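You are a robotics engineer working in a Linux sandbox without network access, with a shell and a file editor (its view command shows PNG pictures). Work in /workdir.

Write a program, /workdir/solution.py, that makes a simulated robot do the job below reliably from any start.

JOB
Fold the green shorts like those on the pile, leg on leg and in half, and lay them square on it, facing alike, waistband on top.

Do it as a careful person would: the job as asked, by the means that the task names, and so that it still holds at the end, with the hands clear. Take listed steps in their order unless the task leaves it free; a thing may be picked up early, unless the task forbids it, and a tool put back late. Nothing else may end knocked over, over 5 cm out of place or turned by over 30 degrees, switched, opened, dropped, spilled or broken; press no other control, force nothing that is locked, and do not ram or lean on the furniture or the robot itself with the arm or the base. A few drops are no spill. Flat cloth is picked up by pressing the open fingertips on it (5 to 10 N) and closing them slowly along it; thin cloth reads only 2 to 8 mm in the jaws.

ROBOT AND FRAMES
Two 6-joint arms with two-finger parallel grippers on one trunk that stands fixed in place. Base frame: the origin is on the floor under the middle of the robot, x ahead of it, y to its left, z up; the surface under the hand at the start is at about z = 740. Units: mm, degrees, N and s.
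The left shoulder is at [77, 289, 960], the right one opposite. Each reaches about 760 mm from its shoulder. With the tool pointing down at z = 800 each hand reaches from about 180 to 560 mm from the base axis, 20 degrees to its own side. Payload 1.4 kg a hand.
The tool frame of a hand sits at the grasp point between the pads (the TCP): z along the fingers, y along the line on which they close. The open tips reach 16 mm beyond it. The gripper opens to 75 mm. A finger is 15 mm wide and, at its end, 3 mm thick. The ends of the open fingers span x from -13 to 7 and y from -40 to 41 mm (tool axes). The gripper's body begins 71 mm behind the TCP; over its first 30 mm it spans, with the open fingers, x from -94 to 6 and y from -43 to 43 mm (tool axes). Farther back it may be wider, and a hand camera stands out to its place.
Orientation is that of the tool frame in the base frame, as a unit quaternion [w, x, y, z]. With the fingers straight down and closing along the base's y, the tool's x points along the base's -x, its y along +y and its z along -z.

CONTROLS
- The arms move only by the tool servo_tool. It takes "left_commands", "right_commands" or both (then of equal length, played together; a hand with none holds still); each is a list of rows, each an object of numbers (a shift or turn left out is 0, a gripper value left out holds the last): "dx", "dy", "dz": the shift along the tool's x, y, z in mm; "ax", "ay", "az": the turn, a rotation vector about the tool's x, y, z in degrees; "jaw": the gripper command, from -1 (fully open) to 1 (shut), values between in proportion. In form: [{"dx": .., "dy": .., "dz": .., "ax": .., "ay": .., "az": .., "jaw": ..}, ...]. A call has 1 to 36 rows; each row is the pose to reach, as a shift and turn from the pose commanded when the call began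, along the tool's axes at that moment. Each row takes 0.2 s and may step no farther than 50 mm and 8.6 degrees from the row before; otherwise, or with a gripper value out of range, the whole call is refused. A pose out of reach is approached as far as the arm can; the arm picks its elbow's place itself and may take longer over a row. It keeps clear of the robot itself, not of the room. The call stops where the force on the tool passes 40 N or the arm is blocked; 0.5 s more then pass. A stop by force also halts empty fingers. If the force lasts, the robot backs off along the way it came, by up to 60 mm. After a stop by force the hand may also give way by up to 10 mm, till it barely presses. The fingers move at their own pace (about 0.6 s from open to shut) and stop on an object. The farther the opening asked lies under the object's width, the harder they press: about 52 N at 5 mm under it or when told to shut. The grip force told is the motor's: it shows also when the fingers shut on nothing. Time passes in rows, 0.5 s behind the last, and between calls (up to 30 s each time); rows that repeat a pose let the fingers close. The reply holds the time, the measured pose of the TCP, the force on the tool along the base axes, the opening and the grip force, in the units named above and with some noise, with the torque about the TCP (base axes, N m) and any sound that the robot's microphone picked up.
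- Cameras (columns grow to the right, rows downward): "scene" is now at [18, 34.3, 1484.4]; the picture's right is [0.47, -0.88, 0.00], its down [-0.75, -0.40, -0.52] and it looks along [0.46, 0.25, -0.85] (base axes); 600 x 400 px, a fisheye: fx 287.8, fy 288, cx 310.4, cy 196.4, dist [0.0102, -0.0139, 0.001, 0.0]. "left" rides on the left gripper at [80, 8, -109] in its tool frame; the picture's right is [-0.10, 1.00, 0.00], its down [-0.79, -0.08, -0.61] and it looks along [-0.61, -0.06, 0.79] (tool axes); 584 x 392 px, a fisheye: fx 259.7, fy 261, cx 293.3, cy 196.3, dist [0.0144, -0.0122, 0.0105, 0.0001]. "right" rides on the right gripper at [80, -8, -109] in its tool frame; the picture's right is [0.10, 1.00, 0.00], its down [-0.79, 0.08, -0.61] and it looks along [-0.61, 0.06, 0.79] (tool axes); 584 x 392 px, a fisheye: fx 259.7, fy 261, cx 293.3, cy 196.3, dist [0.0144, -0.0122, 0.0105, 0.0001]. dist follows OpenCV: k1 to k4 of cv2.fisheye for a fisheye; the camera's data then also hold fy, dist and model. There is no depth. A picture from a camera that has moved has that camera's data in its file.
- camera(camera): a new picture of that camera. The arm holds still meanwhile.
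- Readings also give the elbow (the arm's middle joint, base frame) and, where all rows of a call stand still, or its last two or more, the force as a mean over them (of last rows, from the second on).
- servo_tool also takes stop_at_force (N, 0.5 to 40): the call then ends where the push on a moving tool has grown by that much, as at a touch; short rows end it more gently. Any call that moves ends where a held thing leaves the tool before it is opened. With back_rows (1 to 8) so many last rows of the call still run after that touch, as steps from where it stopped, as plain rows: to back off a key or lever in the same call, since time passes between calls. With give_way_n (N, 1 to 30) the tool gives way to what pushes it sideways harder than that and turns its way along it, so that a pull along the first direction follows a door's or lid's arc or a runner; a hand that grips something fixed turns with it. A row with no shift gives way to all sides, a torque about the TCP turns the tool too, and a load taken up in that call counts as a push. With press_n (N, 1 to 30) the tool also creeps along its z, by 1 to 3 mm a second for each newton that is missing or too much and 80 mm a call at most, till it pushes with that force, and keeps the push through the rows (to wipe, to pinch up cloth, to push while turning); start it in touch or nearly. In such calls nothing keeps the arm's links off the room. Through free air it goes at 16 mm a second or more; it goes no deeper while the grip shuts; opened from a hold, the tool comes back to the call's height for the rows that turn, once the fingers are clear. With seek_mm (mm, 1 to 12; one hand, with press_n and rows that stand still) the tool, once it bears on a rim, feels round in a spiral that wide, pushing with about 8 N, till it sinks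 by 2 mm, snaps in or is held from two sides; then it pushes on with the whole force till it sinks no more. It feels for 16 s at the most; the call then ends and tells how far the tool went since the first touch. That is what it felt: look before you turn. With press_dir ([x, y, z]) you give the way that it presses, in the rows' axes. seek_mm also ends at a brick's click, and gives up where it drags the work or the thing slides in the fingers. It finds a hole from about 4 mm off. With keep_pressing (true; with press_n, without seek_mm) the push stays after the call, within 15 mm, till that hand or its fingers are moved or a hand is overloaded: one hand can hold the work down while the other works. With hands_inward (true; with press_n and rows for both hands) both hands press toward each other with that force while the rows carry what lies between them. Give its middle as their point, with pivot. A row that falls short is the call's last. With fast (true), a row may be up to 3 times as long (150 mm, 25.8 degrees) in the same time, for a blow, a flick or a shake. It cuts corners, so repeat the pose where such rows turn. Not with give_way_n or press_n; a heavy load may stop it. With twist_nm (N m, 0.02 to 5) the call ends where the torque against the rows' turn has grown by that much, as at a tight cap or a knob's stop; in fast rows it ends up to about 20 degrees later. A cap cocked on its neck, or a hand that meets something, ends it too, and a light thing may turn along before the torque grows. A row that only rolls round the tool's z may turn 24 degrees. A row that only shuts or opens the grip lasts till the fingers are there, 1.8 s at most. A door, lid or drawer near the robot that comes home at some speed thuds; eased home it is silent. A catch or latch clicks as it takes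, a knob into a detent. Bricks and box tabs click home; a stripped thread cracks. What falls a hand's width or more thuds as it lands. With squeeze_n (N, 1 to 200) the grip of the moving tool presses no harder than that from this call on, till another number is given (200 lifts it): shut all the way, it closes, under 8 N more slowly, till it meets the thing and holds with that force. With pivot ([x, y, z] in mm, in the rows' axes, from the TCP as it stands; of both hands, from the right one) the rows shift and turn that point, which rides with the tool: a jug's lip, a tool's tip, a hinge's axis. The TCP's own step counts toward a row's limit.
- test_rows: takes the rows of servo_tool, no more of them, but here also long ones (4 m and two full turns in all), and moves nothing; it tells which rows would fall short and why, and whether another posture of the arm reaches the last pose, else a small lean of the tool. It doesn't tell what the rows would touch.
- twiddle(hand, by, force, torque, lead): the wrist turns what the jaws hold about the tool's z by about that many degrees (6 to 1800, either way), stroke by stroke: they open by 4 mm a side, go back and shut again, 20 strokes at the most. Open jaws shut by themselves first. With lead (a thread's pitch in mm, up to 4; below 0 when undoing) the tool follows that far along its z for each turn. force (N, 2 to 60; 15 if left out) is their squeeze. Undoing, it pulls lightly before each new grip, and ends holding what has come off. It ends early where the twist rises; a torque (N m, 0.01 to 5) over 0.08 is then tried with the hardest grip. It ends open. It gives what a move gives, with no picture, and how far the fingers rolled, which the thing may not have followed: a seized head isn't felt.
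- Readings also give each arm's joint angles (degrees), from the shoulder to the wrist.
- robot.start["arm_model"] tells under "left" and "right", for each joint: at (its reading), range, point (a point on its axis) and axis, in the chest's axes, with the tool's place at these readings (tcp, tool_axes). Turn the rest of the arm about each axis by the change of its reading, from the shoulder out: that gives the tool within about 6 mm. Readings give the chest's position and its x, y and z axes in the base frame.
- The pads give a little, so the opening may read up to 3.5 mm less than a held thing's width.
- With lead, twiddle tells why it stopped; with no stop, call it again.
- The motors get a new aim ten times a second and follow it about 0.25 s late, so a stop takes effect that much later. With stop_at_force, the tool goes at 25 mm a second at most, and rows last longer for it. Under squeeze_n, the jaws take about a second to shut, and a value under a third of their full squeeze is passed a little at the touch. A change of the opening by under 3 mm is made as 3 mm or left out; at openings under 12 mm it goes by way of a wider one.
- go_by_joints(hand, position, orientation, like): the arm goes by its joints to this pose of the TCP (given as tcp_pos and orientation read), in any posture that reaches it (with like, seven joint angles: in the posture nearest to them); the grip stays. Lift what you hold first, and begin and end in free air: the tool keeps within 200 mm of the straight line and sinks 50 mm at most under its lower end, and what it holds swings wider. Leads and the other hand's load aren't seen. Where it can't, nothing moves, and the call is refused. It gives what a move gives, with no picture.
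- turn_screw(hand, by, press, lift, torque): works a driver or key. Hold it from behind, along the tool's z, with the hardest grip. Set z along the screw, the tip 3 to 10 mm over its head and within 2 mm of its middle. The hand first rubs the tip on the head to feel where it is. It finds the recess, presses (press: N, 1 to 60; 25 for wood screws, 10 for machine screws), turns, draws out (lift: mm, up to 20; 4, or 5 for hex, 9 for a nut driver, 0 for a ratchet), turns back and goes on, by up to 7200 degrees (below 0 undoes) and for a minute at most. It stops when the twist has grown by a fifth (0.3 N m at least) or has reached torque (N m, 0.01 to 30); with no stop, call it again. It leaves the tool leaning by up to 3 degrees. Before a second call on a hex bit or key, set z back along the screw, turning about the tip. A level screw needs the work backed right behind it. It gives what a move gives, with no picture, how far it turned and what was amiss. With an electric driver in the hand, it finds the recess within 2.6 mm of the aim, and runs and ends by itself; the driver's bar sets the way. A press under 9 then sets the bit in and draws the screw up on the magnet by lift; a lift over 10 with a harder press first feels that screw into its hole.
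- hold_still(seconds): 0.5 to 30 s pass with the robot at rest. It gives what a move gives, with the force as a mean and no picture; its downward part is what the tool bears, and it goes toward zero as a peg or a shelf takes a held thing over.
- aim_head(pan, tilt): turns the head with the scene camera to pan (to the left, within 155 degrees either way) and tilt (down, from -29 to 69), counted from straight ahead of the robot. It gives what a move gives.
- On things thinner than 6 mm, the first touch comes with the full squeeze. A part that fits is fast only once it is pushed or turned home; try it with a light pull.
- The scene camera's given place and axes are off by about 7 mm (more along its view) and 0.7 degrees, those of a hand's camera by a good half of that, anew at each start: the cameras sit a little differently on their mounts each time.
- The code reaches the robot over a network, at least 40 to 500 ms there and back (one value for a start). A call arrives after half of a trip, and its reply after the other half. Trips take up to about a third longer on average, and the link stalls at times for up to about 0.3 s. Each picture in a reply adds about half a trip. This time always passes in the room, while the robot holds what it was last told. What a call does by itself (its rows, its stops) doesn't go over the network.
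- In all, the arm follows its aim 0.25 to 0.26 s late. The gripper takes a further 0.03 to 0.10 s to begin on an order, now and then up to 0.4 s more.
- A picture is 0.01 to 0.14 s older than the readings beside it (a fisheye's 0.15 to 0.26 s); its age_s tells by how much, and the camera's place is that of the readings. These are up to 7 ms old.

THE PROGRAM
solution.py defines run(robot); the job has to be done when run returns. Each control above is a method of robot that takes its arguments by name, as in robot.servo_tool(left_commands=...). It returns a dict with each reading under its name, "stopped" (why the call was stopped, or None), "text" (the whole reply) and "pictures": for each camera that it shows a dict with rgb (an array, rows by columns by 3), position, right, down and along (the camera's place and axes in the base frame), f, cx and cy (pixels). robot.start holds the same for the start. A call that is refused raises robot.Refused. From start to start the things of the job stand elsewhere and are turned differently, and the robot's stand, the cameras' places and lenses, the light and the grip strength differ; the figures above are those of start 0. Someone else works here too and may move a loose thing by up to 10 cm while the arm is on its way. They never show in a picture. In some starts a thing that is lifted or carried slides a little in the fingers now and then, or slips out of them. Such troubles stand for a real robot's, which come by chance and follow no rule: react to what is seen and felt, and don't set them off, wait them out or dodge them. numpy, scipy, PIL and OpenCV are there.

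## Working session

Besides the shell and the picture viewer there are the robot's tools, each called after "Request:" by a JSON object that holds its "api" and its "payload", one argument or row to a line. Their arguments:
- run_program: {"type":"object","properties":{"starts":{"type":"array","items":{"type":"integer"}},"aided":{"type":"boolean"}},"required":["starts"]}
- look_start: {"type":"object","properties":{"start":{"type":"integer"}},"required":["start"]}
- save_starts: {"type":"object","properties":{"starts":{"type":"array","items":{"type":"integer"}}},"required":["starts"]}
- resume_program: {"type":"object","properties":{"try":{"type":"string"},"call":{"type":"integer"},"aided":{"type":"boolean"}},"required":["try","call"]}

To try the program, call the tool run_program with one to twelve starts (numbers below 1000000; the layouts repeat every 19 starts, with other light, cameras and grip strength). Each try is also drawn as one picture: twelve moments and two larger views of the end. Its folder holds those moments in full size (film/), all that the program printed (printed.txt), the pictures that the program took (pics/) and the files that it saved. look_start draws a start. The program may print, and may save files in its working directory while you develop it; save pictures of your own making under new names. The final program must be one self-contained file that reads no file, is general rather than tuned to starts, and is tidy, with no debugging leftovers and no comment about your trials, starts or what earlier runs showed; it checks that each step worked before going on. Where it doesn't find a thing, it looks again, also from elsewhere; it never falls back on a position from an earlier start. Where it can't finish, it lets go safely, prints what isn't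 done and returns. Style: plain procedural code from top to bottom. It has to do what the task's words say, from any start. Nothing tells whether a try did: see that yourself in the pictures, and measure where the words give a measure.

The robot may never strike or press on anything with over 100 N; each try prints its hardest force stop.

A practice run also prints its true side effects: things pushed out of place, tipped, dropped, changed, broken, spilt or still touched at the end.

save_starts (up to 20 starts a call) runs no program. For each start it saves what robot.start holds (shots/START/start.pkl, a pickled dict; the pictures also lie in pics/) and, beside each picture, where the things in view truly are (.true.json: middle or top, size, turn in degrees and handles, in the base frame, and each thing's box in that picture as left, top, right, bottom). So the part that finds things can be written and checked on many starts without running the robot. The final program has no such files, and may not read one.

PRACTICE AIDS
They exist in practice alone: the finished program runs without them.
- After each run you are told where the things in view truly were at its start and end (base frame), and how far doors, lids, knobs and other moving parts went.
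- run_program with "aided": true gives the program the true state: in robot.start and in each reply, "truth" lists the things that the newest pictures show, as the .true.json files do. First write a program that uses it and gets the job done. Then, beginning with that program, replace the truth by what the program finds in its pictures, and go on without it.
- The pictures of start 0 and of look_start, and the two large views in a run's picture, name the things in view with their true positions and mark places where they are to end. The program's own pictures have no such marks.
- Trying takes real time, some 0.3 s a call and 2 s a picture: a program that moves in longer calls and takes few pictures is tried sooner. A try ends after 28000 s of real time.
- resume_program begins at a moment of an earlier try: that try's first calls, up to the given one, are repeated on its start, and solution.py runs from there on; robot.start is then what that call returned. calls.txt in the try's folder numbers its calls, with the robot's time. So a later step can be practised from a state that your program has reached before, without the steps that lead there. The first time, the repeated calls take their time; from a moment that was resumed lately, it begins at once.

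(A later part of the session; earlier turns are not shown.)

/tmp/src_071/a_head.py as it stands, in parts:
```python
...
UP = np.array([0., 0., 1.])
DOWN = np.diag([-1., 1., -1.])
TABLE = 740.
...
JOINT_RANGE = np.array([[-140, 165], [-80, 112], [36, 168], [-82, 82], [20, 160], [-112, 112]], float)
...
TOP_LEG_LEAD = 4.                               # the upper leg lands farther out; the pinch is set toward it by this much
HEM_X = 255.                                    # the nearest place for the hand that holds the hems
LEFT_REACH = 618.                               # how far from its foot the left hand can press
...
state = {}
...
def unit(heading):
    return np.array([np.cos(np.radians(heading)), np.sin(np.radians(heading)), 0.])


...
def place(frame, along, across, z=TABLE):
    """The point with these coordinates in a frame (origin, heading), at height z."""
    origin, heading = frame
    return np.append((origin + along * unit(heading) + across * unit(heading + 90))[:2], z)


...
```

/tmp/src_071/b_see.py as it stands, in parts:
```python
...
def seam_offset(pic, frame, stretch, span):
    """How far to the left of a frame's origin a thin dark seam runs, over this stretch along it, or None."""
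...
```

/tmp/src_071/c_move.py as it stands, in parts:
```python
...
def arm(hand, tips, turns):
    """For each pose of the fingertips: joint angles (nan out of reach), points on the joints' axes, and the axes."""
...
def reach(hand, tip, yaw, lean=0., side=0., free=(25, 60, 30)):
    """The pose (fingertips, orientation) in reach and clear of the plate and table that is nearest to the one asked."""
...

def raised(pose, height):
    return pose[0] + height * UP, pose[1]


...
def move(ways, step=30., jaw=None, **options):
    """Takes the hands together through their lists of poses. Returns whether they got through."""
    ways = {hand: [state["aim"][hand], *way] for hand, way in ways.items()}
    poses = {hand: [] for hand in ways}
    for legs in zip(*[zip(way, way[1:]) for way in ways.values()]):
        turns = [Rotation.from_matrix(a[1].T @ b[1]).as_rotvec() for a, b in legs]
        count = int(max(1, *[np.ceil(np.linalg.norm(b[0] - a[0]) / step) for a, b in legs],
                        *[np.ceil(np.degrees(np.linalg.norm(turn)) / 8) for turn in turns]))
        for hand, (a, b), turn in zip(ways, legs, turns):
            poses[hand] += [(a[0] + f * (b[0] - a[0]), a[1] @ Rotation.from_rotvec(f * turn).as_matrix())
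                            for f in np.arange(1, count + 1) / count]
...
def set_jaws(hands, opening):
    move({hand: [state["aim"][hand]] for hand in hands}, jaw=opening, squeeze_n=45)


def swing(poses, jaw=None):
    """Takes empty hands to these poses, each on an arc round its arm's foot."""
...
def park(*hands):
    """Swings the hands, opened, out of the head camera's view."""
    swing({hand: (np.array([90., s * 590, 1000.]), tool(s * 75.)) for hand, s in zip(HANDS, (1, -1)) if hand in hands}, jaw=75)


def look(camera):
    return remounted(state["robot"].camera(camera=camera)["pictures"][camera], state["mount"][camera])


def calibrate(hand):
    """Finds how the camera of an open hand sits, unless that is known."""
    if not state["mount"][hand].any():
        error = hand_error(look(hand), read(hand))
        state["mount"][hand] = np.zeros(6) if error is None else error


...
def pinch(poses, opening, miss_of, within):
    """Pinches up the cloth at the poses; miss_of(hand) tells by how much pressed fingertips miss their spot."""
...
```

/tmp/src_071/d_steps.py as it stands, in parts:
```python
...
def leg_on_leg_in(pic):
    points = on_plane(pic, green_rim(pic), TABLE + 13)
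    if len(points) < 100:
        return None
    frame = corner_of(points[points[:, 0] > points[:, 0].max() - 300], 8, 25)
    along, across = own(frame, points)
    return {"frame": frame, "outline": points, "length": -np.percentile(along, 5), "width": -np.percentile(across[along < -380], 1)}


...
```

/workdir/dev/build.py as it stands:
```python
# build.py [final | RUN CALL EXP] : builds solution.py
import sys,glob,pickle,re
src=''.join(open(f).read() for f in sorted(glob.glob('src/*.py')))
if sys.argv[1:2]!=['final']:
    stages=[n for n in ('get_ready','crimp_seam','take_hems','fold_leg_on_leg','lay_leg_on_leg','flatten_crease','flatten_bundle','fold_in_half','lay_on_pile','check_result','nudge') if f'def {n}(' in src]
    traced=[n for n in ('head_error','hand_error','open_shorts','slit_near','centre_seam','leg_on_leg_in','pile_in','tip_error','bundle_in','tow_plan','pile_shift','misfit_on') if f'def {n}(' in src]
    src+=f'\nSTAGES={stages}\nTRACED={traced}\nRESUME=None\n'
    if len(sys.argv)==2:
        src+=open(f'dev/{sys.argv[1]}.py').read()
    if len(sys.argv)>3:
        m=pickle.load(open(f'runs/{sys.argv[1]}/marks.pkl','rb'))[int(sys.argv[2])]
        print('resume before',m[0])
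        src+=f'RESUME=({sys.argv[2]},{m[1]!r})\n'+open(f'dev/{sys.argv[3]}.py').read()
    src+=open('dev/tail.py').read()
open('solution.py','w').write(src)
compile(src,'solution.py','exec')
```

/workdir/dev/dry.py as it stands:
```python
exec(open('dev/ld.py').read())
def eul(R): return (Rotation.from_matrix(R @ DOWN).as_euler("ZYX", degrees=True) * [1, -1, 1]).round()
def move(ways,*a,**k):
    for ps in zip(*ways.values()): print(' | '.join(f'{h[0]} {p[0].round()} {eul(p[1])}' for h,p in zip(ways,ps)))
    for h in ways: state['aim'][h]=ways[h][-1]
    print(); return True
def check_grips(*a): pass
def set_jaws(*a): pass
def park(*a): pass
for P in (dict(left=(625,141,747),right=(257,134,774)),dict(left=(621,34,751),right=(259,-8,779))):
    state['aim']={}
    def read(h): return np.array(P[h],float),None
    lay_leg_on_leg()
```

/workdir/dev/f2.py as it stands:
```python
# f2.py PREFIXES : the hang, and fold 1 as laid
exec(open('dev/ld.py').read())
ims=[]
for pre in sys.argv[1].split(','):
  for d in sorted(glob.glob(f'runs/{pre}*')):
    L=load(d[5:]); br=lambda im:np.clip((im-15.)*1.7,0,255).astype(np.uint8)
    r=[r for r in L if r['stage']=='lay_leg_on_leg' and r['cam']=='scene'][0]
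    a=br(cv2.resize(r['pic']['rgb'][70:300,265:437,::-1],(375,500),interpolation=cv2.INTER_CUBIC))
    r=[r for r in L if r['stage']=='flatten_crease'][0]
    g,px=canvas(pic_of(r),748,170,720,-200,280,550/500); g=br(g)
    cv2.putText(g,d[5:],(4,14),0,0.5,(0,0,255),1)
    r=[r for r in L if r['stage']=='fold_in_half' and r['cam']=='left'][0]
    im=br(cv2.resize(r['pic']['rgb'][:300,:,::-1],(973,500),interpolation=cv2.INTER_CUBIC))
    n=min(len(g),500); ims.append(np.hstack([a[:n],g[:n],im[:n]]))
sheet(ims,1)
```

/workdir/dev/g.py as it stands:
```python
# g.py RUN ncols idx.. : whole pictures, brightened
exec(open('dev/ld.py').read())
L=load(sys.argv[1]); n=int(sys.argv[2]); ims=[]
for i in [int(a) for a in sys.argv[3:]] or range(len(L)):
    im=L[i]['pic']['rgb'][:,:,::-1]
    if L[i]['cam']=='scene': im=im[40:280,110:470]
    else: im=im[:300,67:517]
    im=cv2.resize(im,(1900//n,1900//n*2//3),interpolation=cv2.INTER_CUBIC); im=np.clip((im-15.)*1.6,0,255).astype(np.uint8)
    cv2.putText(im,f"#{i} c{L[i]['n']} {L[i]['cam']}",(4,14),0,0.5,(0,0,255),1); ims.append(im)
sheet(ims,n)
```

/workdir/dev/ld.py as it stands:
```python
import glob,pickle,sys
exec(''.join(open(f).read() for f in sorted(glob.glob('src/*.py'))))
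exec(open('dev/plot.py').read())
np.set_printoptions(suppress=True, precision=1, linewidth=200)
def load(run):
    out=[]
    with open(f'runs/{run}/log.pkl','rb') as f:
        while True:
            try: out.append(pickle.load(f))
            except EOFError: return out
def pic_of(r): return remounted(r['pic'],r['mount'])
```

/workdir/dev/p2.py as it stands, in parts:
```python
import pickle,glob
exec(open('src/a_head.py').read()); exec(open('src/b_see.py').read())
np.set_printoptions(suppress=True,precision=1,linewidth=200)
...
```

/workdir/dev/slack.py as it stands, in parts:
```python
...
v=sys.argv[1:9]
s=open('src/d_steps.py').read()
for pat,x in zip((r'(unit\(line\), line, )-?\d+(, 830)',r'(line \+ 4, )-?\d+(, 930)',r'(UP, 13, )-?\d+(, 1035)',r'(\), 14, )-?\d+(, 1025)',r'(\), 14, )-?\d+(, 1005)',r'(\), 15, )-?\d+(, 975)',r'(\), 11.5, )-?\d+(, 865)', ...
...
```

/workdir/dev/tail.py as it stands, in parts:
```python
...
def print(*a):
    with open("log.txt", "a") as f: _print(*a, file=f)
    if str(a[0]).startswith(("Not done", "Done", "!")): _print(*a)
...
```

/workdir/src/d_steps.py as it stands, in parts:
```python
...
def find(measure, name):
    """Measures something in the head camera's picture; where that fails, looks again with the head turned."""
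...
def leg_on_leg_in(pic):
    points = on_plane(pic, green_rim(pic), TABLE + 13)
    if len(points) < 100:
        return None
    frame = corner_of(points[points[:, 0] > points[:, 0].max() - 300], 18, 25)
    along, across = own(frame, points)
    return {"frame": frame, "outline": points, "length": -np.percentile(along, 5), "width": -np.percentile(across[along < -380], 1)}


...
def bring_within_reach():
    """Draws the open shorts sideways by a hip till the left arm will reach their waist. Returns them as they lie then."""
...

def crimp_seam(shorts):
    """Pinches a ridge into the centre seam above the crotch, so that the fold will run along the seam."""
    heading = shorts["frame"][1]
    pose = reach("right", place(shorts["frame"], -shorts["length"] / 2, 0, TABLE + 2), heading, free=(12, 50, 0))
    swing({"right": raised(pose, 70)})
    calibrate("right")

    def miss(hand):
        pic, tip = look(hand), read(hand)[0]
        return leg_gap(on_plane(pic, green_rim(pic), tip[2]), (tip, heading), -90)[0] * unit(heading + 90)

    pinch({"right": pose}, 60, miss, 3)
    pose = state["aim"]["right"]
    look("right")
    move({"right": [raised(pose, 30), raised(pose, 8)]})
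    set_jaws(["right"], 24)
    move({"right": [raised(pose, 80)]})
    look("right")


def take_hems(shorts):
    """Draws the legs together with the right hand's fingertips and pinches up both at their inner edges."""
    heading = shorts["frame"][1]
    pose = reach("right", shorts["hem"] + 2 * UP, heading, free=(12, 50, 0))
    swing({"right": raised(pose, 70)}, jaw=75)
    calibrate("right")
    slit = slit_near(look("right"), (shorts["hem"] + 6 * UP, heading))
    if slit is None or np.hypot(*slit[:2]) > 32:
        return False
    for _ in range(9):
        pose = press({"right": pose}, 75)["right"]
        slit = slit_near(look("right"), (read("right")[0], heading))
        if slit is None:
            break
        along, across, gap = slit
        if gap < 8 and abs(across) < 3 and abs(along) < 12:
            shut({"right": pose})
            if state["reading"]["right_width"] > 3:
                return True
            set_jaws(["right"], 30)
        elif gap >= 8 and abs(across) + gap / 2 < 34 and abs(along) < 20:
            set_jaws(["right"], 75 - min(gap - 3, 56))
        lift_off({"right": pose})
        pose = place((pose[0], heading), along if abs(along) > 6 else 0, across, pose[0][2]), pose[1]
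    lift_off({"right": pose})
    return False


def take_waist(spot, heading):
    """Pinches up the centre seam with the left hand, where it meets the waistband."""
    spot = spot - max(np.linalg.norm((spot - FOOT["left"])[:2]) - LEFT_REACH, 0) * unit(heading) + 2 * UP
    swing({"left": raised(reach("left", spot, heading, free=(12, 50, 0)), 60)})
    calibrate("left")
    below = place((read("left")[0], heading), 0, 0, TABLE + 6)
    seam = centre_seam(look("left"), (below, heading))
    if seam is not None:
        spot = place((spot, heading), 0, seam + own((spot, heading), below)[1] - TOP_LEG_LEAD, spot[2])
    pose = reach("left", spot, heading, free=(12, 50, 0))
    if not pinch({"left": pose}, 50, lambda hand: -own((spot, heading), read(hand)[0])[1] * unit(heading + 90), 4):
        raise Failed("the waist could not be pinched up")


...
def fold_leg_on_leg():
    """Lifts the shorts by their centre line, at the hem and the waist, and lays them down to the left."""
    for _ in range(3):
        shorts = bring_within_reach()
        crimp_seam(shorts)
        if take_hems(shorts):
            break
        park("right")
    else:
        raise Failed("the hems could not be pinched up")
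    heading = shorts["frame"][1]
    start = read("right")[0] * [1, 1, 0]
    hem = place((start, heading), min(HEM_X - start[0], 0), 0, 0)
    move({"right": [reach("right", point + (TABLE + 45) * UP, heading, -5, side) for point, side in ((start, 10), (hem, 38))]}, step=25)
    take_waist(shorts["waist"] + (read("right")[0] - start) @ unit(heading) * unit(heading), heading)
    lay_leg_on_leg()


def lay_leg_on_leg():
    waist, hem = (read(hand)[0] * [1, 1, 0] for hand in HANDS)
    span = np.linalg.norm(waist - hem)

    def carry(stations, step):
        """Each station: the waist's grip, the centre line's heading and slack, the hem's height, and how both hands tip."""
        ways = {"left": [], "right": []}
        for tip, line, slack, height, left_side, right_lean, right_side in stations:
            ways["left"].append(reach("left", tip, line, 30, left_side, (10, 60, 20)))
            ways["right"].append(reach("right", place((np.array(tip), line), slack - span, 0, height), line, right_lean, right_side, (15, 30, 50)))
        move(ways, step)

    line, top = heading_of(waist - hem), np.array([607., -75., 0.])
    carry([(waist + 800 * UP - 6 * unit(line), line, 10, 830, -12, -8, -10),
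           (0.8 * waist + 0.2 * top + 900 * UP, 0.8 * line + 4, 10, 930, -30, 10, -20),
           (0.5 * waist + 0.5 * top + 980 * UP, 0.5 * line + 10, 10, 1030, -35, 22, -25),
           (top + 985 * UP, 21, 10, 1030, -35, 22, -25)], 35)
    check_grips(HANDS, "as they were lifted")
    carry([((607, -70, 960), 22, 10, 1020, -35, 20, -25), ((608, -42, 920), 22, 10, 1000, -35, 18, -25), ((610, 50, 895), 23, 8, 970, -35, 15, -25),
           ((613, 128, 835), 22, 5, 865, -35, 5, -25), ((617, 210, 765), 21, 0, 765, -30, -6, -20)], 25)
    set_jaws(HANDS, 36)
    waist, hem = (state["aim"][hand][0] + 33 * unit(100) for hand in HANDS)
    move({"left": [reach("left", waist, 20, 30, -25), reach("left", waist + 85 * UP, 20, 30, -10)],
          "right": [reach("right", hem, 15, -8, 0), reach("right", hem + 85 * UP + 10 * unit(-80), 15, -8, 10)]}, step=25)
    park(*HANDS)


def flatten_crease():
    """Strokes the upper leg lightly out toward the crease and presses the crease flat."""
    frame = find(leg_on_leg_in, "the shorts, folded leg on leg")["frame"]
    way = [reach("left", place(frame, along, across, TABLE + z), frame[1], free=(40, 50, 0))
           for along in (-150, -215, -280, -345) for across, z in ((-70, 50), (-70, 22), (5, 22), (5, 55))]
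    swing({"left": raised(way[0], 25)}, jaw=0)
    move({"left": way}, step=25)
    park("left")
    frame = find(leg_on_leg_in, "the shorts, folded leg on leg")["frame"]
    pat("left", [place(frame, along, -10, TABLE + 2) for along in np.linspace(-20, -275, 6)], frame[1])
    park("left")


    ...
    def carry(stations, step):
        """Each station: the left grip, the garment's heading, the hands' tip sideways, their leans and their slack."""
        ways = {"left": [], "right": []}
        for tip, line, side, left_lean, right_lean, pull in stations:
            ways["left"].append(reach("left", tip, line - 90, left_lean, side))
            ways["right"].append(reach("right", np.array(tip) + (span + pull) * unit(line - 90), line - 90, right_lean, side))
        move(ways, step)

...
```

```bash
cd /workdir && grep -E "servo|TRUTH green|leg_on" runs/075_start13/log.txt | cut -c1-260; python3 dev/f2.py 075
```

```text
===== lay_leg_on_leg after call 33
  34 servo t=50.8 [17s] L [613 144 786] [  1  28 -10] F=[ 2 -1  0] M=-0.10 w=4.0 g=60 | R [264 135 825] [ 1 -6  7] F=[-2 -3  0] M=-0.07 w=5.1 g=43  TEXT right hand out of reach, approached as far as the arm can: row 5 (row 5: the arm would meet the other arm; 
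        TRUTH green shorts {'centre': [434, 136, 756], 'top_z': 838, 'own_corners': [[173, 353, 756], [181, -93, 743], [670, -27, 744], [661, 297, 750]], 'neck': [665, 143, 803]}
  37 servo t=58.9 [53s] L [615 202 777] [ 20  29 -31] F=[-2  0  0] M=0.00 w=4.0 g=60 | R [274  80 769] [ 21  -6 -11] F=[-3 -4  1] M=0.01 w=4.9 g=42  
  38 servo t=59.9 [8s] L [617 203 778] [ 21  30 -32] F=[-2  0  1] M=-0.02 w=35.9 g=0 | R [275  80 768] [ 21  -6 -11] F=[-2 -3  0] M=-0.02 w=35.9 g=0  
  39 servo t=62.0 [11s] L [616 243 851] [ 20  30 -12] F=[ 3  0 -1] M=0.02 w=35.9 g=0 | R [268  97 840] [15 -9  8] F=[1 3 0] M=0.03 w=35.9 g=0  
  40 servo t=68.5 [8s] L [ 99 600 985] [74 -1 -3] F=[0 0 0] M=-0.00 w=74.9 g=0 | R [  90 -592 1008] [-75   1   0] F=[ 1 -3  0] M=-0.01 w=74.9 g=0  
        TRUTH green shorts {'centre': [461, 68, 747], 'top_z': 775, 'own_corners': [[260, -117, 741], [257, -145, 746], [710, 45, 744], [685, 100, 741]], 'neck': [666, 232, 754]}
      leg_on_leg_in {'frame': [[656.8, 250.2, 0.0], 13.5], 'length': 481.3, 'width': 289.6}
  42 servo t=74.8 [7s] L [426 169 847] [-77  19   2] F=[2 0 1] M=0.03 w=74.9 g=0  
```

View /workdir/dev/a.png

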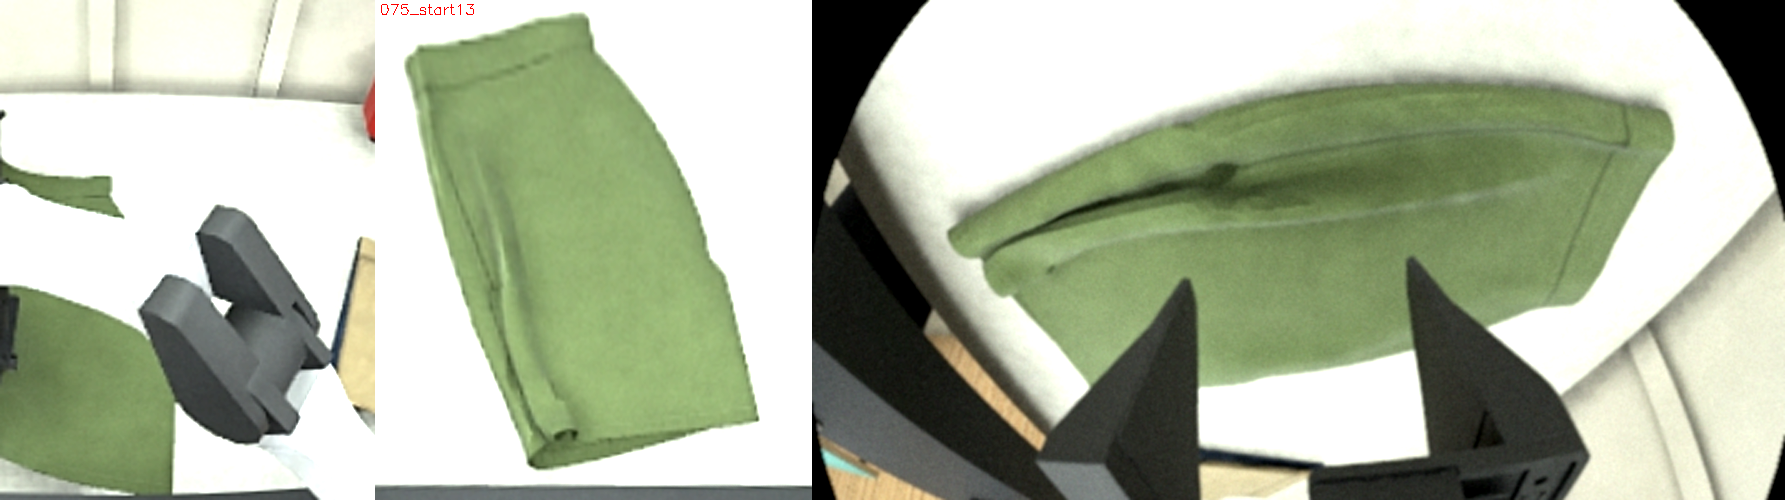

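```bash
cd /workdir && python3 - <<'E'
p='src/d_steps.py'; s=open(p).read()
s=s.replace('''            ways["right"].append(reach("right", place((np.array(tip), line), slack - span, 0, height), line, right_lean, right_side, (15, 30, 50)))
''','''            grip = place((np.array(tip), line), slack - span, 0, height)
            ways["right"].append(reach("right", grip, line, right_lean, max(right_side, (grip[1] - room) / 3.5), (15, 30, 50)))
''').replace("def carry(stations, step):\n        \"\"\"Each station: the waist's grip","def carry(stations, step, room):\n        \"\"\"Each station: the waist's grip").replace("-35, 22, -25)], 35)","-35, 22, -25)], 35, 0)").replace("-30, -6, -20)], 25)","-30, -6, -20)], 25, 130)")
open(p,'w').write(s)
E
python3 dev/dry.py | head -12; python3 dev/build.py 072_start2 46 x13
```

```text
l [619. 141. 800.] [  1.  30. -12.] | r [261. 134. 830.] [ 1. -8. 38.]
l [621.  98. 900.] [  5.  30. -30.] | r [265.  67. 930.] [ 5. 10. 19.]
l [616.  33. 980.] [ 11.  32. -35.] | r [ 264.  -33. 1030.] [11. 24. -7.]
l [607. -75. 985.] [ 21.  40. -38.] | r [ 273. -203. 1030.] [ 21.  22. -25.]

l [607. -70. 960.] [ 22.  38. -35.] | r [ 275. -204. 1020.] [ 22.  20. -25.]
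l [608. -42. 920.] [ 22.  30. -35.] | r [ 276. -176. 1000.] [ 22.  18. -25.]
l [610.  50. 895.] [ 23.  30. -35.] | r [279. -91. 970.] [ 23.  15. -25.]
l [613. 128. 835.] [ 22.  30. -35.] | r [276.  -8. 865.] [ 22.   5. -25.]
l [617. 210. 765.] [ 21.  30. -30.] | r [273.  78. 765.] [ 21.  -6. -10.]

l [611. 242. 765.] [ 20.  30. -25.] | r [268. 111. 765.] [15. -8.  0.]
resume before lay_leg_on_leg
```

Request:
{"api": "resume_program", "payload": {
  "try": "072_start2",
  "call": 46,
  "aided": true
}}

```text
start 2: the program ran to its end; ended at 99 s after 10 calls; force stops 0; side effects: none; picture: runs/076_start2/film.png
truly, at the start (base frame, mm): green shorts middle [458.0, 16.0, 743.0], its own corners (two of the hem, then the upper outer ends) [[170.0, 288.0, 746.0], [277.0, -337.0, 746.0], [729.0, -139.0, 747.0], [663.0, 248.0, 751.0]], the middle of its top edge [697.0, 56.0, 742.0], 100% lying open
truly, at the end (base frame, mm): green shorts middle [447.0, 67.0, 749.0], its own corners (two of the hem, then the upper outer ends) [[236.0, -96.0, 767.0], [269.0, -81.0, 755.0], [688.0, 35.0, 755.0], [670.0, 51.0, 743.0]], the middle of its top edge [652.0, 229.0, 753.0], 46% lying open; folded beige shorts middle [407.0, -653.0, 764.0], turned -92.0 degrees; folded blue shorts middle [399.0, -652.0, 748.0], turned -95.0 degrees
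```

```bash
cd /workdir && grep -E "servo|TRUTH green|leg_on" runs/076_start2/log.txt | cut -c1-260; python3 dev/f2.py 076
```

```text
===== lay_leg_on_leg after call 46
  47 servo t=75.8 [33s] L [597 -75 987] [ 19  39 -36] F=[-4  2 -2] M=0.05 w=6.9 g=42 | R [ 279 -195 1025] [ 20  22 -23] F=[1 2 0] M=-0.07 w=3.9 g=56  
        TRUTH green shorts {'centre': [419, -144, 906], 'top_z': 1052, 'own_corners': [[247, -229, 761], [260, -174, 777], [627, -101, 806], [604, -46, 808]], 'neck': [639, -56, 993]}
        TRUTH green shorts {'centre': [419, -145, 906], 'top_z': 1052, 'own_corners': [[243, -230, 762], [257, -175, 778], [626, -103, 806], [606, -50, 808]], 'neck': [639, -56, 993]}
  50 servo t=81.7 [35s] L [610 204 767] [ 20  29 -30] F=[-2 -1  0] M=-0.01 w=7.0 g=41 | R [283  82 771] [ 20  -2 -12] F=[0 1 0] M=0.03 w=3.9 g=55  
  51 servo t=82.9 [8s] L [613 204 767] [ 21  29 -30] F=[0 0 0] M=0.00 w=36.0 g=0 | R [282  82 771] [ 20  -2 -12] F=[ 0 -1  1] M=0.01 w=35.9 g=0  
  52 servo t=85.1 [13s] L [608 243 838] [ 20  29 -10] F=[ 1  0 -1] M=0.01 w=36.0 g=0 | R [272 102 845] [15 -8  9] F=[3 4 0] M=0.05 w=35.9 g=0  
  53 servo t=91.7 [12s] L [ 94 593 994] [75 -1  0] F=[ 1  0 -1] M=-0.01 w=75.0 g=0 | R [  95 -595  997] [-75   0   1] F=[0 0 1] M=-0.04 w=74.9 g=0  
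        TRUTH green shorts {'centre': [447, 67, 749], 'top_z': 783, 'own_corners': [[236, -96, 767], [269, -81, 755], [688, 35, 755], [670, 51, 743]], 'neck': [652, 229, 753]}
      leg_on_leg_in {'frame': [[648.6, 232.5, 0.0], 9.0], 'length': 455.8, 'width': 259.9}
  55 servo t=98.3 [7s] L [409 168 841] [-81  18   1] F=[0 0 0] M=0.03 w=75.0 g=0  
```

View /workdir/dev/a.png

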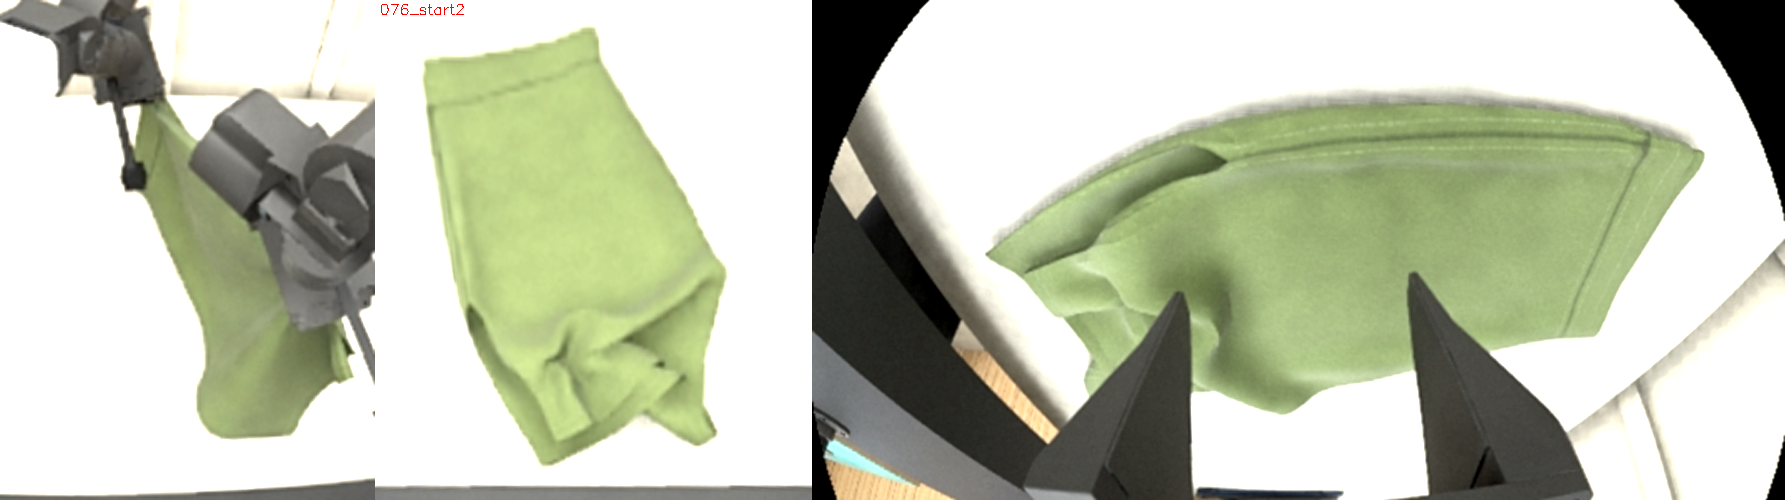

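```bash
cd /workdir && grep -h "TEXT" runs/07*/log.txt runs/06*/log.txt runs/05*/log.txt | sed 's/.*TEXT//' | sort | uniq -c | sort -rn | head -20; sed -n 1,12p runs/072_start13/calls.txt | cut -c1-300; grep -n "reach" runs/072_start13/calls.txt | head -3 | cut -c1-900
```

```text
      3  right hand out of reach, approached as far as the arm can: row 1 (row 1: the arm can't take that pose from this posture; short by 11.0 mm and 2.0 degrees)
      3  right hand out of reach, approached as far as the arm can: row 1 (row 1: the arm can't take that pose from this posture; short by 10.0 mm and 4.0 degrees)
      2  right hand out of reach, approached as far as the arm can: row 1 (row 1: the arm can't take that pose from this posture; short by 9.0 mm and 4.0 degrees)
      2  right hand out of reach, approached as far as the arm can: row 1 (row 1: the arm can't take that pose from this posture; short by 9.0 mm and 2.0 degrees)
      2  right hand out of reach, approached as far as the arm can: row 1 (row 1: the arm can't take that pose from this posture; short by 8.0 mm and 1.0 degrees)
      2  right hand out of reach, approached as far as the arm can: row 1 (row 1: the arm can't take that pose from this posture; short by 32.0 mm and 3.0 degrees)
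      2  right hand out of reach, approached as far as the arm can: row 1 (row 1: the arm can't take that pose from this posture; short by 29.0 mm and 2.0 degrees)
      2  right hand out of reach, approached as far as the arm can: row 1 (row 1: the arm can't take that pose from this posture; short by 10.0 mm and 1.0 degrees)
      1  stopped in row 7 (right hand): the held thing left the tool; the commanded pose is now the measured one
      1  stopped in row 18 (right hand): the held thing left the tool; the commanded pose is now the measured one
      1  right hand out of reach, approached as far as the arm can: row 5 (row 5: the arm would meet the other arm; short by 8.0 mm and 6.0 degrees)
      1  right hand out of reach, approached as far as the arm can: row 5 (row 5: the arm can't take that pose from this posture; short by 7.0 mm and 1.0 degrees)
      1  right hand out of reach, approached as far as the arm can: row 3 (row 3: the arm can't take that pose from this posture; short by 8.0 mm and 0.0 degrees)
      1  right hand out of reach, approached as far as the arm can: row 1 (row 1: the arm can't take that pose from this posture; short by 9.0 mm and 3.0 degrees)
      1  right hand out of reach, approached as far as the arm can: row 1 (row 1: the arm can't take that pose from this posture; short by 9.0 mm and 1.0 degrees)
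      1  right hand out of reach, approached as far as the arm can: row 1 (row 1: the arm can't take that pose from this posture; short by 31.0 mm and 3.0 degrees)
      1  right hand out of reach, approached as far as the arm can: row 1 (row 1: the arm can't take that pose from this posture; short by 3.0 mm and 1.0 degrees)
      1  right hand out of reach, approached as far as the arm can: row 1 (row 1: the arm can't take that pose from this posture; short by 29.0 mm and 3.0 degrees)
      1  right hand out of reach, approached as far as the arm can: row 1 (row 1: the arm can't take that pose from this posture; short by 28.0 mm and 2.0 degrees)
      1  right hand out of reach, approached as far as the arm can: row 1 (row 1: the arm can't take that pose from this posture; short by 11.0 mm and 1.0 degrees)
1 1.2 s aim_head
2 6.7 s servo_tool
3 6.8 s camera
4 7.1 s camera
5 13.7 s servo_tool
6 13.8 s camera
7 15.0 s servo_tool
8 16.8 s servo_tool
9 17.0 s camera
10 18.3 s servo_tool
11 19.4 s servo_tool
12 21.2 s servo_tool
```

```bash
cd /workdir && python3 - <<'E'
p='src/d_steps.py'; s=open(p).read()
o=open('/tmp/src_071/d_steps.py').read()
s=s.replace(s[s.index('def lay_leg_on_leg'):s.index('def flatten_crease')],o[o.index('def lay_leg_on_leg'):o.index('def flatten_crease')])
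s=s.replace("points[:, 0].max() - 300], 18, 25)","points[:, 0].max() - 300], 8, 25)")
s=s.replace(s[s.index('def crimp_seam'):s.index('def take_hems')],'''def crimp_seam(shorts):
    """Pinches a ridge into the centre seam for the fold to follow, and by it shifts the shorts to where both hands reach them."""
    heading = shorts["frame"][1]
    spot = place(shorts["frame"], -shorts["length"] / 2, 0, TABLE + 2)
    shift = np.array([max(HEM_START - shorts["hem"][0], 0), np.clip(spot[1], 40, 80) - spot[1], 0])
    hand = "left" if spot[1] > -20 else "right"
    pose = reach(hand, spot, heading, free=(12, 50, 0))
    swing({hand: raised(pose, 70)})
    calibrate(hand)
    pinch({hand: pose}, 44, lambda hand: (seam_offset(look(hand), (read(hand)[0], heading), (-20, 10), 24) or 0) * unit(heading + 90), 2.5)
    look(hand)
    start = state["aim"][hand]
    end = reach(hand, start[0] + shift, heading, free=(12, 50, 0))
    move({hand: [raised(start, 25), raised(end, 25), raised(end, 8)]}, step=15)
    set_jaws([hand], 24)
    move({hand: [raised(end, 80)]})
    look(hand)
    park(hand)
    return find(open_shorts, "the open shorts")


''')
s=s.replace('''        shorts = bring_within_reach()
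        crimp_seam(shorts)
''','''        shorts = crimp_seam(find(open_shorts, "the open shorts"))
''')
s=s.replace('''    pose = reach("right", shorts["hem"] + 2 * UP, heading, free=(12, 50, 0))''','''    pose = reach("right", shorts["hem"] + 2 * UP, heading, 10, free=(12, 50, 0))''')
s=s.replace('''        pose = place((pose[0], heading), along if abs(along) > 6 else 0, across, pose[0][2]), pose[1]''','''        pose = place((pose[0], heading), along if abs(along) > 6 else 0, across, pose[0][2]), pose[1]''')
s=s.replace('if not pinch({"left": pose}, 50,','if not pinch({"left": pose}, 44,')
open(p,'w').write(s)
p='src/a_head.py'; s=open(p).read()
s=s.replace('HEM_X = 255. ','HEM_START = 320.                                # the hems are pinched no nearer than this\nHEM_X = 255. ')
open(p,'w').write(s)
p='src/c_move.py'; s=open(p).read()
s=s.replace('''def raised(pose''','''def reachable(hand, pose):
    """The pose, tipped where the arm could not take it."""
    angles = arm(hand, pose[0], pose[1][None])[0][0]
    if (abs(angles - JOINT_RANGE.mean(1)) < np.ptp(JOINT_RANGE, axis=1) / 2 + 5).all():
        return pose
    return reach(hand, pose[0], *Rotation.from_matrix(pose[1] @ DOWN).as_euler("ZYX", degrees=True) * [1, -1, 1])


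def raised(pose''')
s=s.replace('''[state["aim"][hand], *way] for hand''','''[state["aim"][hand], *[reachable(hand, pose) for pose in way]] for hand''')
s=s.replace('''    """Swings the hands, opened, out of the head camera's view."""
''','''    """Swings the hands, opened, out of the head camera's view."""
    low = [hand for hand in hands if state["aim"][hand][0][2] < TABLE + 45]
    move({hand: [raised(state["aim"][hand], 70)] for hand in low})
''')
open(p,'w').write(s)
p='dev/build.py'; s=open(p).read()
s=s.replace("'centre_seam',","'centre_seam','seam_offset',")
open(p,'w').write(s)
E
python3 - <<'E'
import pickle
st=pickle.load(open('/workdir/shots/0/start.pkl','rb'))
print([j['range'] for j in st['arm_model']['right']['joints']] if 'joints' in st['arm_model']['right'] else st['arm_model']['right'])
E
python3 dev/build.py y2
```

```text
{'at': [19.16, 17.61, 0.0, 90.05, 71.57, 89.32, 18.98], 'range': [[-148.0, 173.0], [-88.0, 118.0], [0.0, 0.0], [2.0, 175.0], [-88.0, 88.0], [2.0, 178.0], [-118.0, 118.0]], 'point': [[60.0, -300.0, -40.9], [78.9, -293.4, 0.0], [78.9, -293.4, 0.0], [154.3, -267.2, 251.6], [392.0, -184.6, 234.5], [430.3, -171.3, 161.0], [393.3, -183.7, 125.2]], 'axis': [[0.0, 0.0, 1.0], [-0.3282, 0.9446, 0.0], [0.0, 0.0, 0.0], [-0.3282, 0.9446, 0.0], [-0.3282, 0.9446, 0.0], [-0.9445, -0.3282, -0.0134], [0.0088, 0.0156, -0.9998]], 'slides': [False, False, False, False, False, False, False], 'tcp': [350.4, -181.8, -6.2], 'tool_axes': [[-1.0, -0.0032, -0.0088], [-0.0033, 0.9999, 0.0156], [0.0088, 0.0156, -0.9998]]}
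```

Request:
{"api": "run_program", "payload": {
  "starts": [13,2],
  "aided": true
}}

```text
start 13: the program ran to its end; ended at 104 s after 64 calls; force stops 0; side effects: none; picture: runs/077_start13/film.png
truly, at the start (base frame, mm): green shorts middle [456.0, 137.0, 743.0], its own corners (two of the hem, then the upper outer ends) [[204.0, 443.0, 746.0], [233.0, -190.0, 746.0], [706.0, -50.0, 747.0], [688.0, 342.0, 751.0]], the middle of its top edge [698.0, 148.0, 742.0], 100% lying open
truly, at the end (base frame, mm): green shorts middle [470.0, 196.0, 747.0], its own corners (two of the hem, then the upper outer ends) [[246.0, 64.0, 741.0], [225.0, 74.0, 747.0], [684.0, 111.0, 754.0], [719.0, 159.0, 748.0]], the middle of its top edge [708.0, 301.0, 759.0], 48% lying open; folded beige shorts middle [364.0, -491.0, 764.0], turned -112.0 degrees; folded blue shorts middle [370.0, -477.0, 748.0], turned -115.0 degrees
Not done: end of experiment

start 2: the program ran to its end; ended at 114 s after 60 calls; force stops 0; side effects: none; picture: runs/077_start2/film.png
truly, at the start (base frame, mm): green shorts middle [458.0, 16.0, 743.0], its own corners (two of the hem, then the upper outer ends) [[170.0, 288.0, 746.0], [277.0, -337.0, 746.0], [729.0, -139.0, 747.0], [663.0, 248.0, 751.0]], the middle of its top edge [697.0, 56.0, 742.0], 100% lying open
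truly, at the end (base frame, mm): green shorts middle [461.0, 182.0, 746.0], its own corners (two of the hem, then the upper outer ends) [[230.0, 74.0, 741.0], [222.0, 27.0, 742.0], [700.0, 123.0, 766.0], [698.0, 133.0, 748.0]], the middle of its top edge [697.0, 315.0, 749.0], 50% lying open; folded beige shorts middle [407.0, -653.0, 764.0], turned -92.0 degrees; folded blue shorts middle [399.0, -652.0, 748.0], turned -95.0 degrees
Not done: end of experiment
```

```bash
cd /workdir && for r in 077_start13 077_start2; do grep -vE "look#|folded b" runs/$r/log.txt | cut -c1-190 | sed -n '5,200p' | grep -vE "^ +TRUTH"; done; python3 dev/g.py 077_start13 5; cp dev/a.png dev/b.png;  python3 dev/g.py 077_start2 5
```

```text
===== fold_leg_on_leg after call 3
      open_shorts {'frame': [[697.3, 148.9, 746.0], 2.1], 'length': 481.7, 'width': 629.8, 'gap': 58.1, 'hem': [268.1, 128.1, 740.0], 'waist': [642.4, 146.9, 740.0]}
===== crimp_seam after call 4
   5 servo t=11.4 [5s] L [457 140 819] [2 0 0] F=[-4  1  0] M=0.02 w=75.0 g=0  
      hand_error [1.8, 2.5, -0.4, -0.1, 0.0, 0.0]
   7 servo t=12.7 [1s] L [462 138 777] [ 2  0 -1] F=[0 0 1] M=-0.01 w=44.1 g=0  
   8 servo t=14.2 [5s] L [456 141 742] [2 0 0] F=[-1  2  8] M=-0.02 w=44.1 g=0  
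      seam_offset -4.0
  10 servo t=15.4 [6s] L [449 144 763] [ 2 -2  0] F=[ 0  0 -1] M=0.01 w=44.1 g=0  
  11 servo t=16.4 [1s] L [453 140 764] [ 2 -1  0] F=[ 2  0 -1] M=0.01 w=44.1 g=0  
  12 servo t=17.9 [4s] L [454 139 741] [2 0 0] F=[ 1 -1 11] M=0.10 w=44.1 g=0  
      seam_offset -2.0
  14 servo t=20.0 [13s] L [454 138 741] [2 0 0] F=[0 0 8] M=0.04 w=19.2 g=1  
  15 servo t=21.3 [9s] L [455 137 741] [2 0 0] F=[-1  1  8] M=0.01 w=4.2 g=56  
  16 servo t=22.2 [11s] L [454 137 743] [2 0 0] F=[ 3 -2  2] M=-0.05 w=4.2 g=56  
  18 servo t=25.1 [37s] L [505  80 758] [2 4 0] F=[-3  2  1] M=-0.01 w=4.2 g=56  
  19 servo t=26.1 [8s] L [505  79 758] [2 4 0] F=[-1  1  0] M=-0.02 w=24.1 g=0  
  20 servo t=27.5 [7s] L [506  76 811] [2 7 0] F=[-4  1 -1] M=0.04 w=24.1 g=0  
  22 servo t=32.7 [5s] L [ 89 594 996] [75  0  1] F=[1 3 1] M=-0.01 w=75.0 g=0  
      open_shorts {'frame': [[703.1, 124.1, 746.0], 3.0], 'length': 461.9, 'width': 499.3, 'gap': 0.0, 'hem': [293.7, 102.6, 740.0], 'waist': [648.2, 121.3, 740.0]}
===== take_hems after call 23
  24 servo t=38.7 [5s] R [297 102 815] [3 5 1] F=[0 1 0] M=-0.04 w=75.0 g=0  
      hand_error [3.1, 1.2, 0.3, -0.0, 0.1, 0.2]
      slit_near [10.3, 0.0, 0.0]
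  27 servo t=40.2 [2s] R [294 107 773] [3 5 1] F=[-1 -2  1] M=0.00 w=75.0 g=0  
  28 servo t=41.6 [6s] R [290  99 745] [ 3  4 -1] F=[-1 -1  9] M=0.33 w=75.0 g=0  
  29 servo t=42.5 [5s] R [289 100 745] [ 3  3 -3] F=[ 0 -3 10] M=-0.20 w=74.9 g=0  
  30 servo t=43.3 [5s] R [290 100 745] [ 3  3 -2] F=[ 2  1 12] M=-0.18 w=74.9 g=0  
      slit_near [12.3, -36.3, 1.3]
  32 servo t=44.6 [6s] R [288  97 762] [ 3  3 -3] F=[-1 -2  0] M=-0.04 w=75.0 g=0  
  33 servo t=45.6 [4s] R [304  70 764] [ 2  4 -2] F=[-1  0  0] M=-0.05 w=75.0 g=0  
  34 servo t=47.1 [5s] R [305  67 744] [ 3  4 -2] F=[-2 -3  8] M=-0.26 w=74.9 g=0  
  35 servo t=48.0 [5s] R [305  67 744] [3 5 0] F=[ 1  3 12] M=0.47 w=74.9 g=0  
  36 servo t=48.8 [4s] R [306  67 744] [ 3  4 -1] F=[-2  1  8] M=0.23 w=74.9 g=0  
  37 servo t=49.6 [4s] R [304  68 744] [ 3  4 -1] F=[-2 -4 10] M=-0.19 w=74.9 g=0  
  38 servo t=50.5 [5s] R [304  68 744] [ 3  4 -1] F=[-2 -1  8] M=-0.17 w=74.9 g=0  
      slit_near [-2.1, 0.0, 0.0]
  40 servo t=55.7 [30s] R [305  69 744] [ 3  4 -1] F=[0 0 9] M=-0.03 w=19.4 g=2  
  41 servo t=57.3 [11s] R [305  68 744] [ 3  4 -1] F=[ 0  1 11] M=-0.05 w=6.8 g=52  
  42 servo t=58.1 [6s] R [305  68 745] [ 3  4 -1] F=[ 0 -1  3] M=-0.10 w=6.7 g=51  
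  44 servo t=60.3 [13s] R [259  62 775] [  3 -12  36] F=[ 2  2 -2] M=0.14 w=6.7 g=50  
  46 servo t=65.5 [33s] L [604 119 809] [ 3 23 -1] F=[-2  1  0] M=0.00 w=75.0 g=0  
      seam_offset 27.5
      seam_offset -12.5
      centre_seam -12.5
  48 servo t=66.9 [7s] L [606 103 777] [ 3 26 -1] F=[-2  2  1] M=0.02 w=46.9 g=0  
  49 servo t=68.7 [10s] L [593 105 744] [ 2 22  1] F=[-6  2 12] M=0.18 w=43.9 g=0  
  50 servo t=69.7 [6s] L [595 107 744] [ 3 22  0] F=[ 2 -1 13] M=-0.13 w=43.9 g=0  
  51 servo t=70.9 [7s] L [598 105 760] [ 3 23 -1] F=[ 2 -1 -2] M=0.01 w=44.1 g=0  
  52 servo t=72.0 [7s] L [603 101 763] [ 3 24 -1] F=[ 2 -1  0] M=-0.04 w=44.1 g=0  
  53 servo t=73.8 [11s] L [593 103 744] [ 2 22 -1] F=[-3  1 11] M=-0.11 w=44.1 g=0  
  54 servo t=76.4 [17s] L [595 102 744] [ 2 22  0] F=[-1  1 12] M=-0.01 w=18.4 g=3  
  55 servo t=77.7 [11s] L [595 103 744] [ 2 23  0] F=[-7  2 11] M=-0.05 w=3.6 g=60  
  56 servo t=79.2 [10s] L [598 104 747] [ 3 24 -1] F=[ 3 -1  4] M=-0.09 w=3.6 g=60  
===== lay_leg_on_leg after call 56
  57 servo t=82.1 [20s] L [614  25 982] [ 11  34 -35] F=[-8  2 -3] M=-0.06 w=3.4 g=60 | R [ 296  -52 1023] [11 -2 25] F=[ 1  2 -2] M=-0.03 w=6.7 g=50  
  58 servo t=87.3 [32s] L [616 300 766] [ 10  28 -30] F=[-3 -1  1] M=-0.06 w=3.4 g=60 | R [289 245 771] [ 8  4 23] F=[-4 -5  0] M=-0.03 w=6.5 g=50  
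  59 servo t=88.3 [7s] L [621 301 768] [ 10  29 -30] F=[-2  0  0] M=0.01 w=36.5 g=0 | R [290 246 771] [ 8  4 23] F=[-1 -2  0] M=-0.00 w=35.5 g=0  
  60 servo t=90.4 [9s] L [615 337 839] [  9  29 -10] F=[2 0 0] M=0.02 w=36.5 g=0 | R [282 266 838] [ 8 11 27] F=[-1 -4 -2] M=-0.08 w=35.5 g=0  
  61 servo t=97.6 [7s] L [ 94 592 996] [75  0 -1] F=[0 2 0] M=0.03 w=75.0 g=0 | R [  93 -595  997] [-75   0   0] F=[ 1 -2  1] M=-0.01 w=74.5 g=0  
===== flatten_crease after call 61
      leg_on_leg_in {'frame': [[698.4, 325.7, 0.0], 2.5], 'length': 480.7, 'width': 267.1}
  63 servo t=103.3 [5s] L [445 289 838] [-87  17   0] F=[-3  0  0] M=0.02 w=75.0 g=0  
Not done: end of experiment
===== fold_leg_on_leg after call 3
      open_shorts {'frame': [[697.0, 54.2, 746.0], 8.5], 'length': 482.5, 'width': 629.1, 'gap': 58.3, 'hem': [272.1, -15.0, 740.0], 'waist': [642.6, 46.1, 740.0]}
===== crimp_seam after call 4
   5 servo t=12.1 [5s] L [457  16 817] [ 8  3 -1] F=[-4  2 -1] M=0.06 w=75.0 g=0  
      hand_error [1.9, -0.5, 5.0, 0.0, 0.1, 0.0]
   7 servo t=13.9 [2s] L [459  20 772] [8 0 0] F=[-5  2  0] M=0.04 w=44.0 g=0  
   8 servo t=15.4 [5s] L [455  23 743] [8 0 1] F=[-5  4 10] M=0.18 w=43.9 g=0  
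   9 servo t=16.4 [5s] L [455  23 743] [ 8 -1 -1] F=[ 3  0 12] M=-0.02 w=43.9 g=0  
      seam_offset -10.0
  11 servo t=18.2 [7s] L [455  21 762] [ 8 -1 -1] F=[-2  1  0] M=-0.01 w=44.0 g=0  
  12 servo t=19.6 [3s] L [465  11 771] [ 8  1 -2] F=[-5  3  0] M=0.01 w=44.0 g=0  
  13 servo t=21.2 [6s] L [458  15 742] [ 8  0 -1] F=[-3  2  8] M=-0.08 w=44.0 g=0  
      seam_offset -1.5
  15 servo t=23.8 [14s] L [459  15 742] [ 8  0 -1] F=[-1  2  9] M=-0.01 w=17.8 g=2  
  16 servo t=25.2 [11s] L [459  14 743] [ 8  0 -1] F=[ 2 -1 12] M=-0.04 w=4.4 g=46  
  17 servo t=26.4 [11s] L [459  13 744] [ 8  0 -2] F=[-1  2  2] M=-0.02 w=4.4 g=46  
  19 servo t=29.1 [25s] L [497  25 751] [8 8 0] F=[ 2 -1  0] M=-0.00 w=4.3 g=46  
  20 servo t=34.9 [25s] L [500  27 751] [8 9 0] F=[1 0 0] M=-0.03 w=24.3 g=0  
  21 servo t=36.3 [6s] L [508  31 812] [ 8 14  0] F=[ 4 -2  0] M=0.02 w=24.3 g=0  
  23 servo t=42.1 [5s] L [ 89 593 999] [75  0  0] F=[1 1 0] M=-0.02 w=75.0 g=0  
      open_shorts {'frame': [[704.5, 60.1, 746.0], 8.4], 'length': 469.9, 'width': 547.4, 'gap': 5.9, 'hem': [292.0, -7.4, 740.0], 'waist': [650.1, 52.1, 740.0]}
===== take_hems after call 24
  25 servo t=48.1 [5s] R [289  -8 813] [9 4 0] F=[ 0 -2  0] M=-0.00 w=75.0 g=0  
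      hand_error [0.8, 2.1, 3.1, -0.1, 0.0, 0.1]
      slit_near [10.0, 14.0, 1.9]
  28 servo t=50.1 [1s] R [290  -2 774] [8 5 1] F=[0 0 1] M=0.01 w=75.0 g=0  
  29 servo t=51.8 [4s] R [288  -9 746] [8 4 0] F=[-1 -1 10] M=-0.30 w=74.9 g=0  
  30 servo t=52.7 [4s] R [288  -9 744] [8 4 2] F=[ 2  2 13] M=0.16 w=74.9 g=0  
      slit_near [11.8, 11.1, 1.7]
  32 servo t=54.4 [5s] R [285 -13 769] [8 3 2] F=[ 0  0 -1] M=-0.05 w=75.0 g=0  
  33 servo t=55.5 [2s] R [299   8 772] [8 5 3] F=[-1 -1  0] M=-0.01 w=75.0 g=0  
  34 servo t=57.1 [4s] R [297   1 744] [8 4 2] F=[-1 -1 10] M=-0.05 w=75.0 g=0  
      slit_near [2.5, 1.0, 1.2]
  36 servo t=62.7 [25s] R [297   1 744] [8 4 2] F=[0 0 9] M=0.03 w=19.2 g=1  
  37 servo t=64.3 [11s] R [297   1 744] [9 4 2] F=[-2 -2  8] M=-0.05 w=3.6 g=54  
  38 servo t=65.3 [7s] R [298   1 746] [9 4 2] F=[-2 -1  4] M=-0.07 w=3.6 g=54  
  40 servo t=67.8 [17s] R [259  -4 780] [ 8 -7 37] F=[ 3  2 -2] M=0.17 w=3.6 g=54  
  42 servo t=73.8 [42s] L [615  46 808] [ 9 33 -1] F=[0 0 1] M=0.01 w=75.0 g=0  
      seam_offset 24.0
      seam_offset -5.5
      centre_seam -5.5
  44 servo t=75.4 [7s] L [613  40 770] [ 8 35  0] F=[-3  2  0] M=-0.02 w=44.3 g=0  
  45 servo t=77.6 [12s] L [606  39 746] [ 8 33  1] F=[-2  0 13] M=0.21 w=44.1 g=0  
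  46 servo t=78.5 [5s] L [608  41 746] [ 8 34  0] F=[ 0  0 14] M=0.05 w=44.1 g=0  
  47 servo t=79.9 [7s] L [603  42 755] [ 7 33  1] F=[-2  1 -1] M=-0.05 w=44.3 g=0  
  48 servo t=81.1 [7s] L [614  31 772] [ 9 35 -2] F=[0 0 0] M=-0.02 w=44.3 g=0  
  49 servo t=83.4 [12s] L [605  34 746] [ 7 33  0] F=[-6  4 12] M=0.04 w=44.3 g=0  
  50 servo t=85.4 [11s] L [607  32 746] [ 7 33  0] F=[-2  1 12] M=-0.05 w=18.3 g=2  
  51 servo t=86.9 [10s] L [608  32 746] [ 7 33  0] F=[-2  0 13] M=-0.03 w=4.7 g=45  
  52 servo t=88.3 [8s] L [610  33 750] [ 8 35 -1] F=[-4  2  4] M=-0.03 w=4.6 g=44  
===== lay_leg_on_leg after call 52
  53 servo t=91.2 [18s] L [616  25 962] [ 11  33 -33] F=[ 5 -3  0] M=-0.11 w=4.4 g=43 | R [ 286  -55 1026] [12 -4 27] F=[-2  0 -3] M=-0.07 w=3.6 g=54  
  54 servo t=96.5 [71s] L [618 298 767] [ 10  29 -30] F=[-3 -2  0] M=0.05 w=4.3 g=43 | R [276 242 774] [ 5 -1 23] F=[-3 -6  2] M=0.00 w=3.6 g=54  
  55 servo t=97.7 [12s] L [621 300 767] [ 10  30 -30] F=[-1  0  1] M=0.01 w=36.3 g=0 | R [276 244 773] [ 6 -1 23] F=[-2 -3  0] M=0.02 w=35.6 g=0  
  56 servo t=100.0 [9s] L [614 339 837] [  9  29 -10] F=[-3 -1 -1] M=-0.01 w=36.3 g=0 | R [271 263 839] [ 7  6 27] F=[1 1 0] M=-0.00 w=35.6 g=0  
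  57 servo t=107.3 [6s] L [ 92 593 996] [75 -1 -1] F=[0 0 0] M=0.06 w=75.0 g=0 | R [  93 -596  997] [-75   0   1] F=[ 1 -2  1] M=0.01 w=74.6 g=0  
===== flatten_crease after call 57
      leg_on_leg_in {'frame': [[694.6, 317.1, 0.0], 1.0], 'length': 477.1, 'width': 287.0}
  59 servo t=113.3 [5s] L [443 287 838] [-88  17   0] F=[-3  0  0] M=-0.02 w=75.0 g=0  
Not done: end of experiment
```

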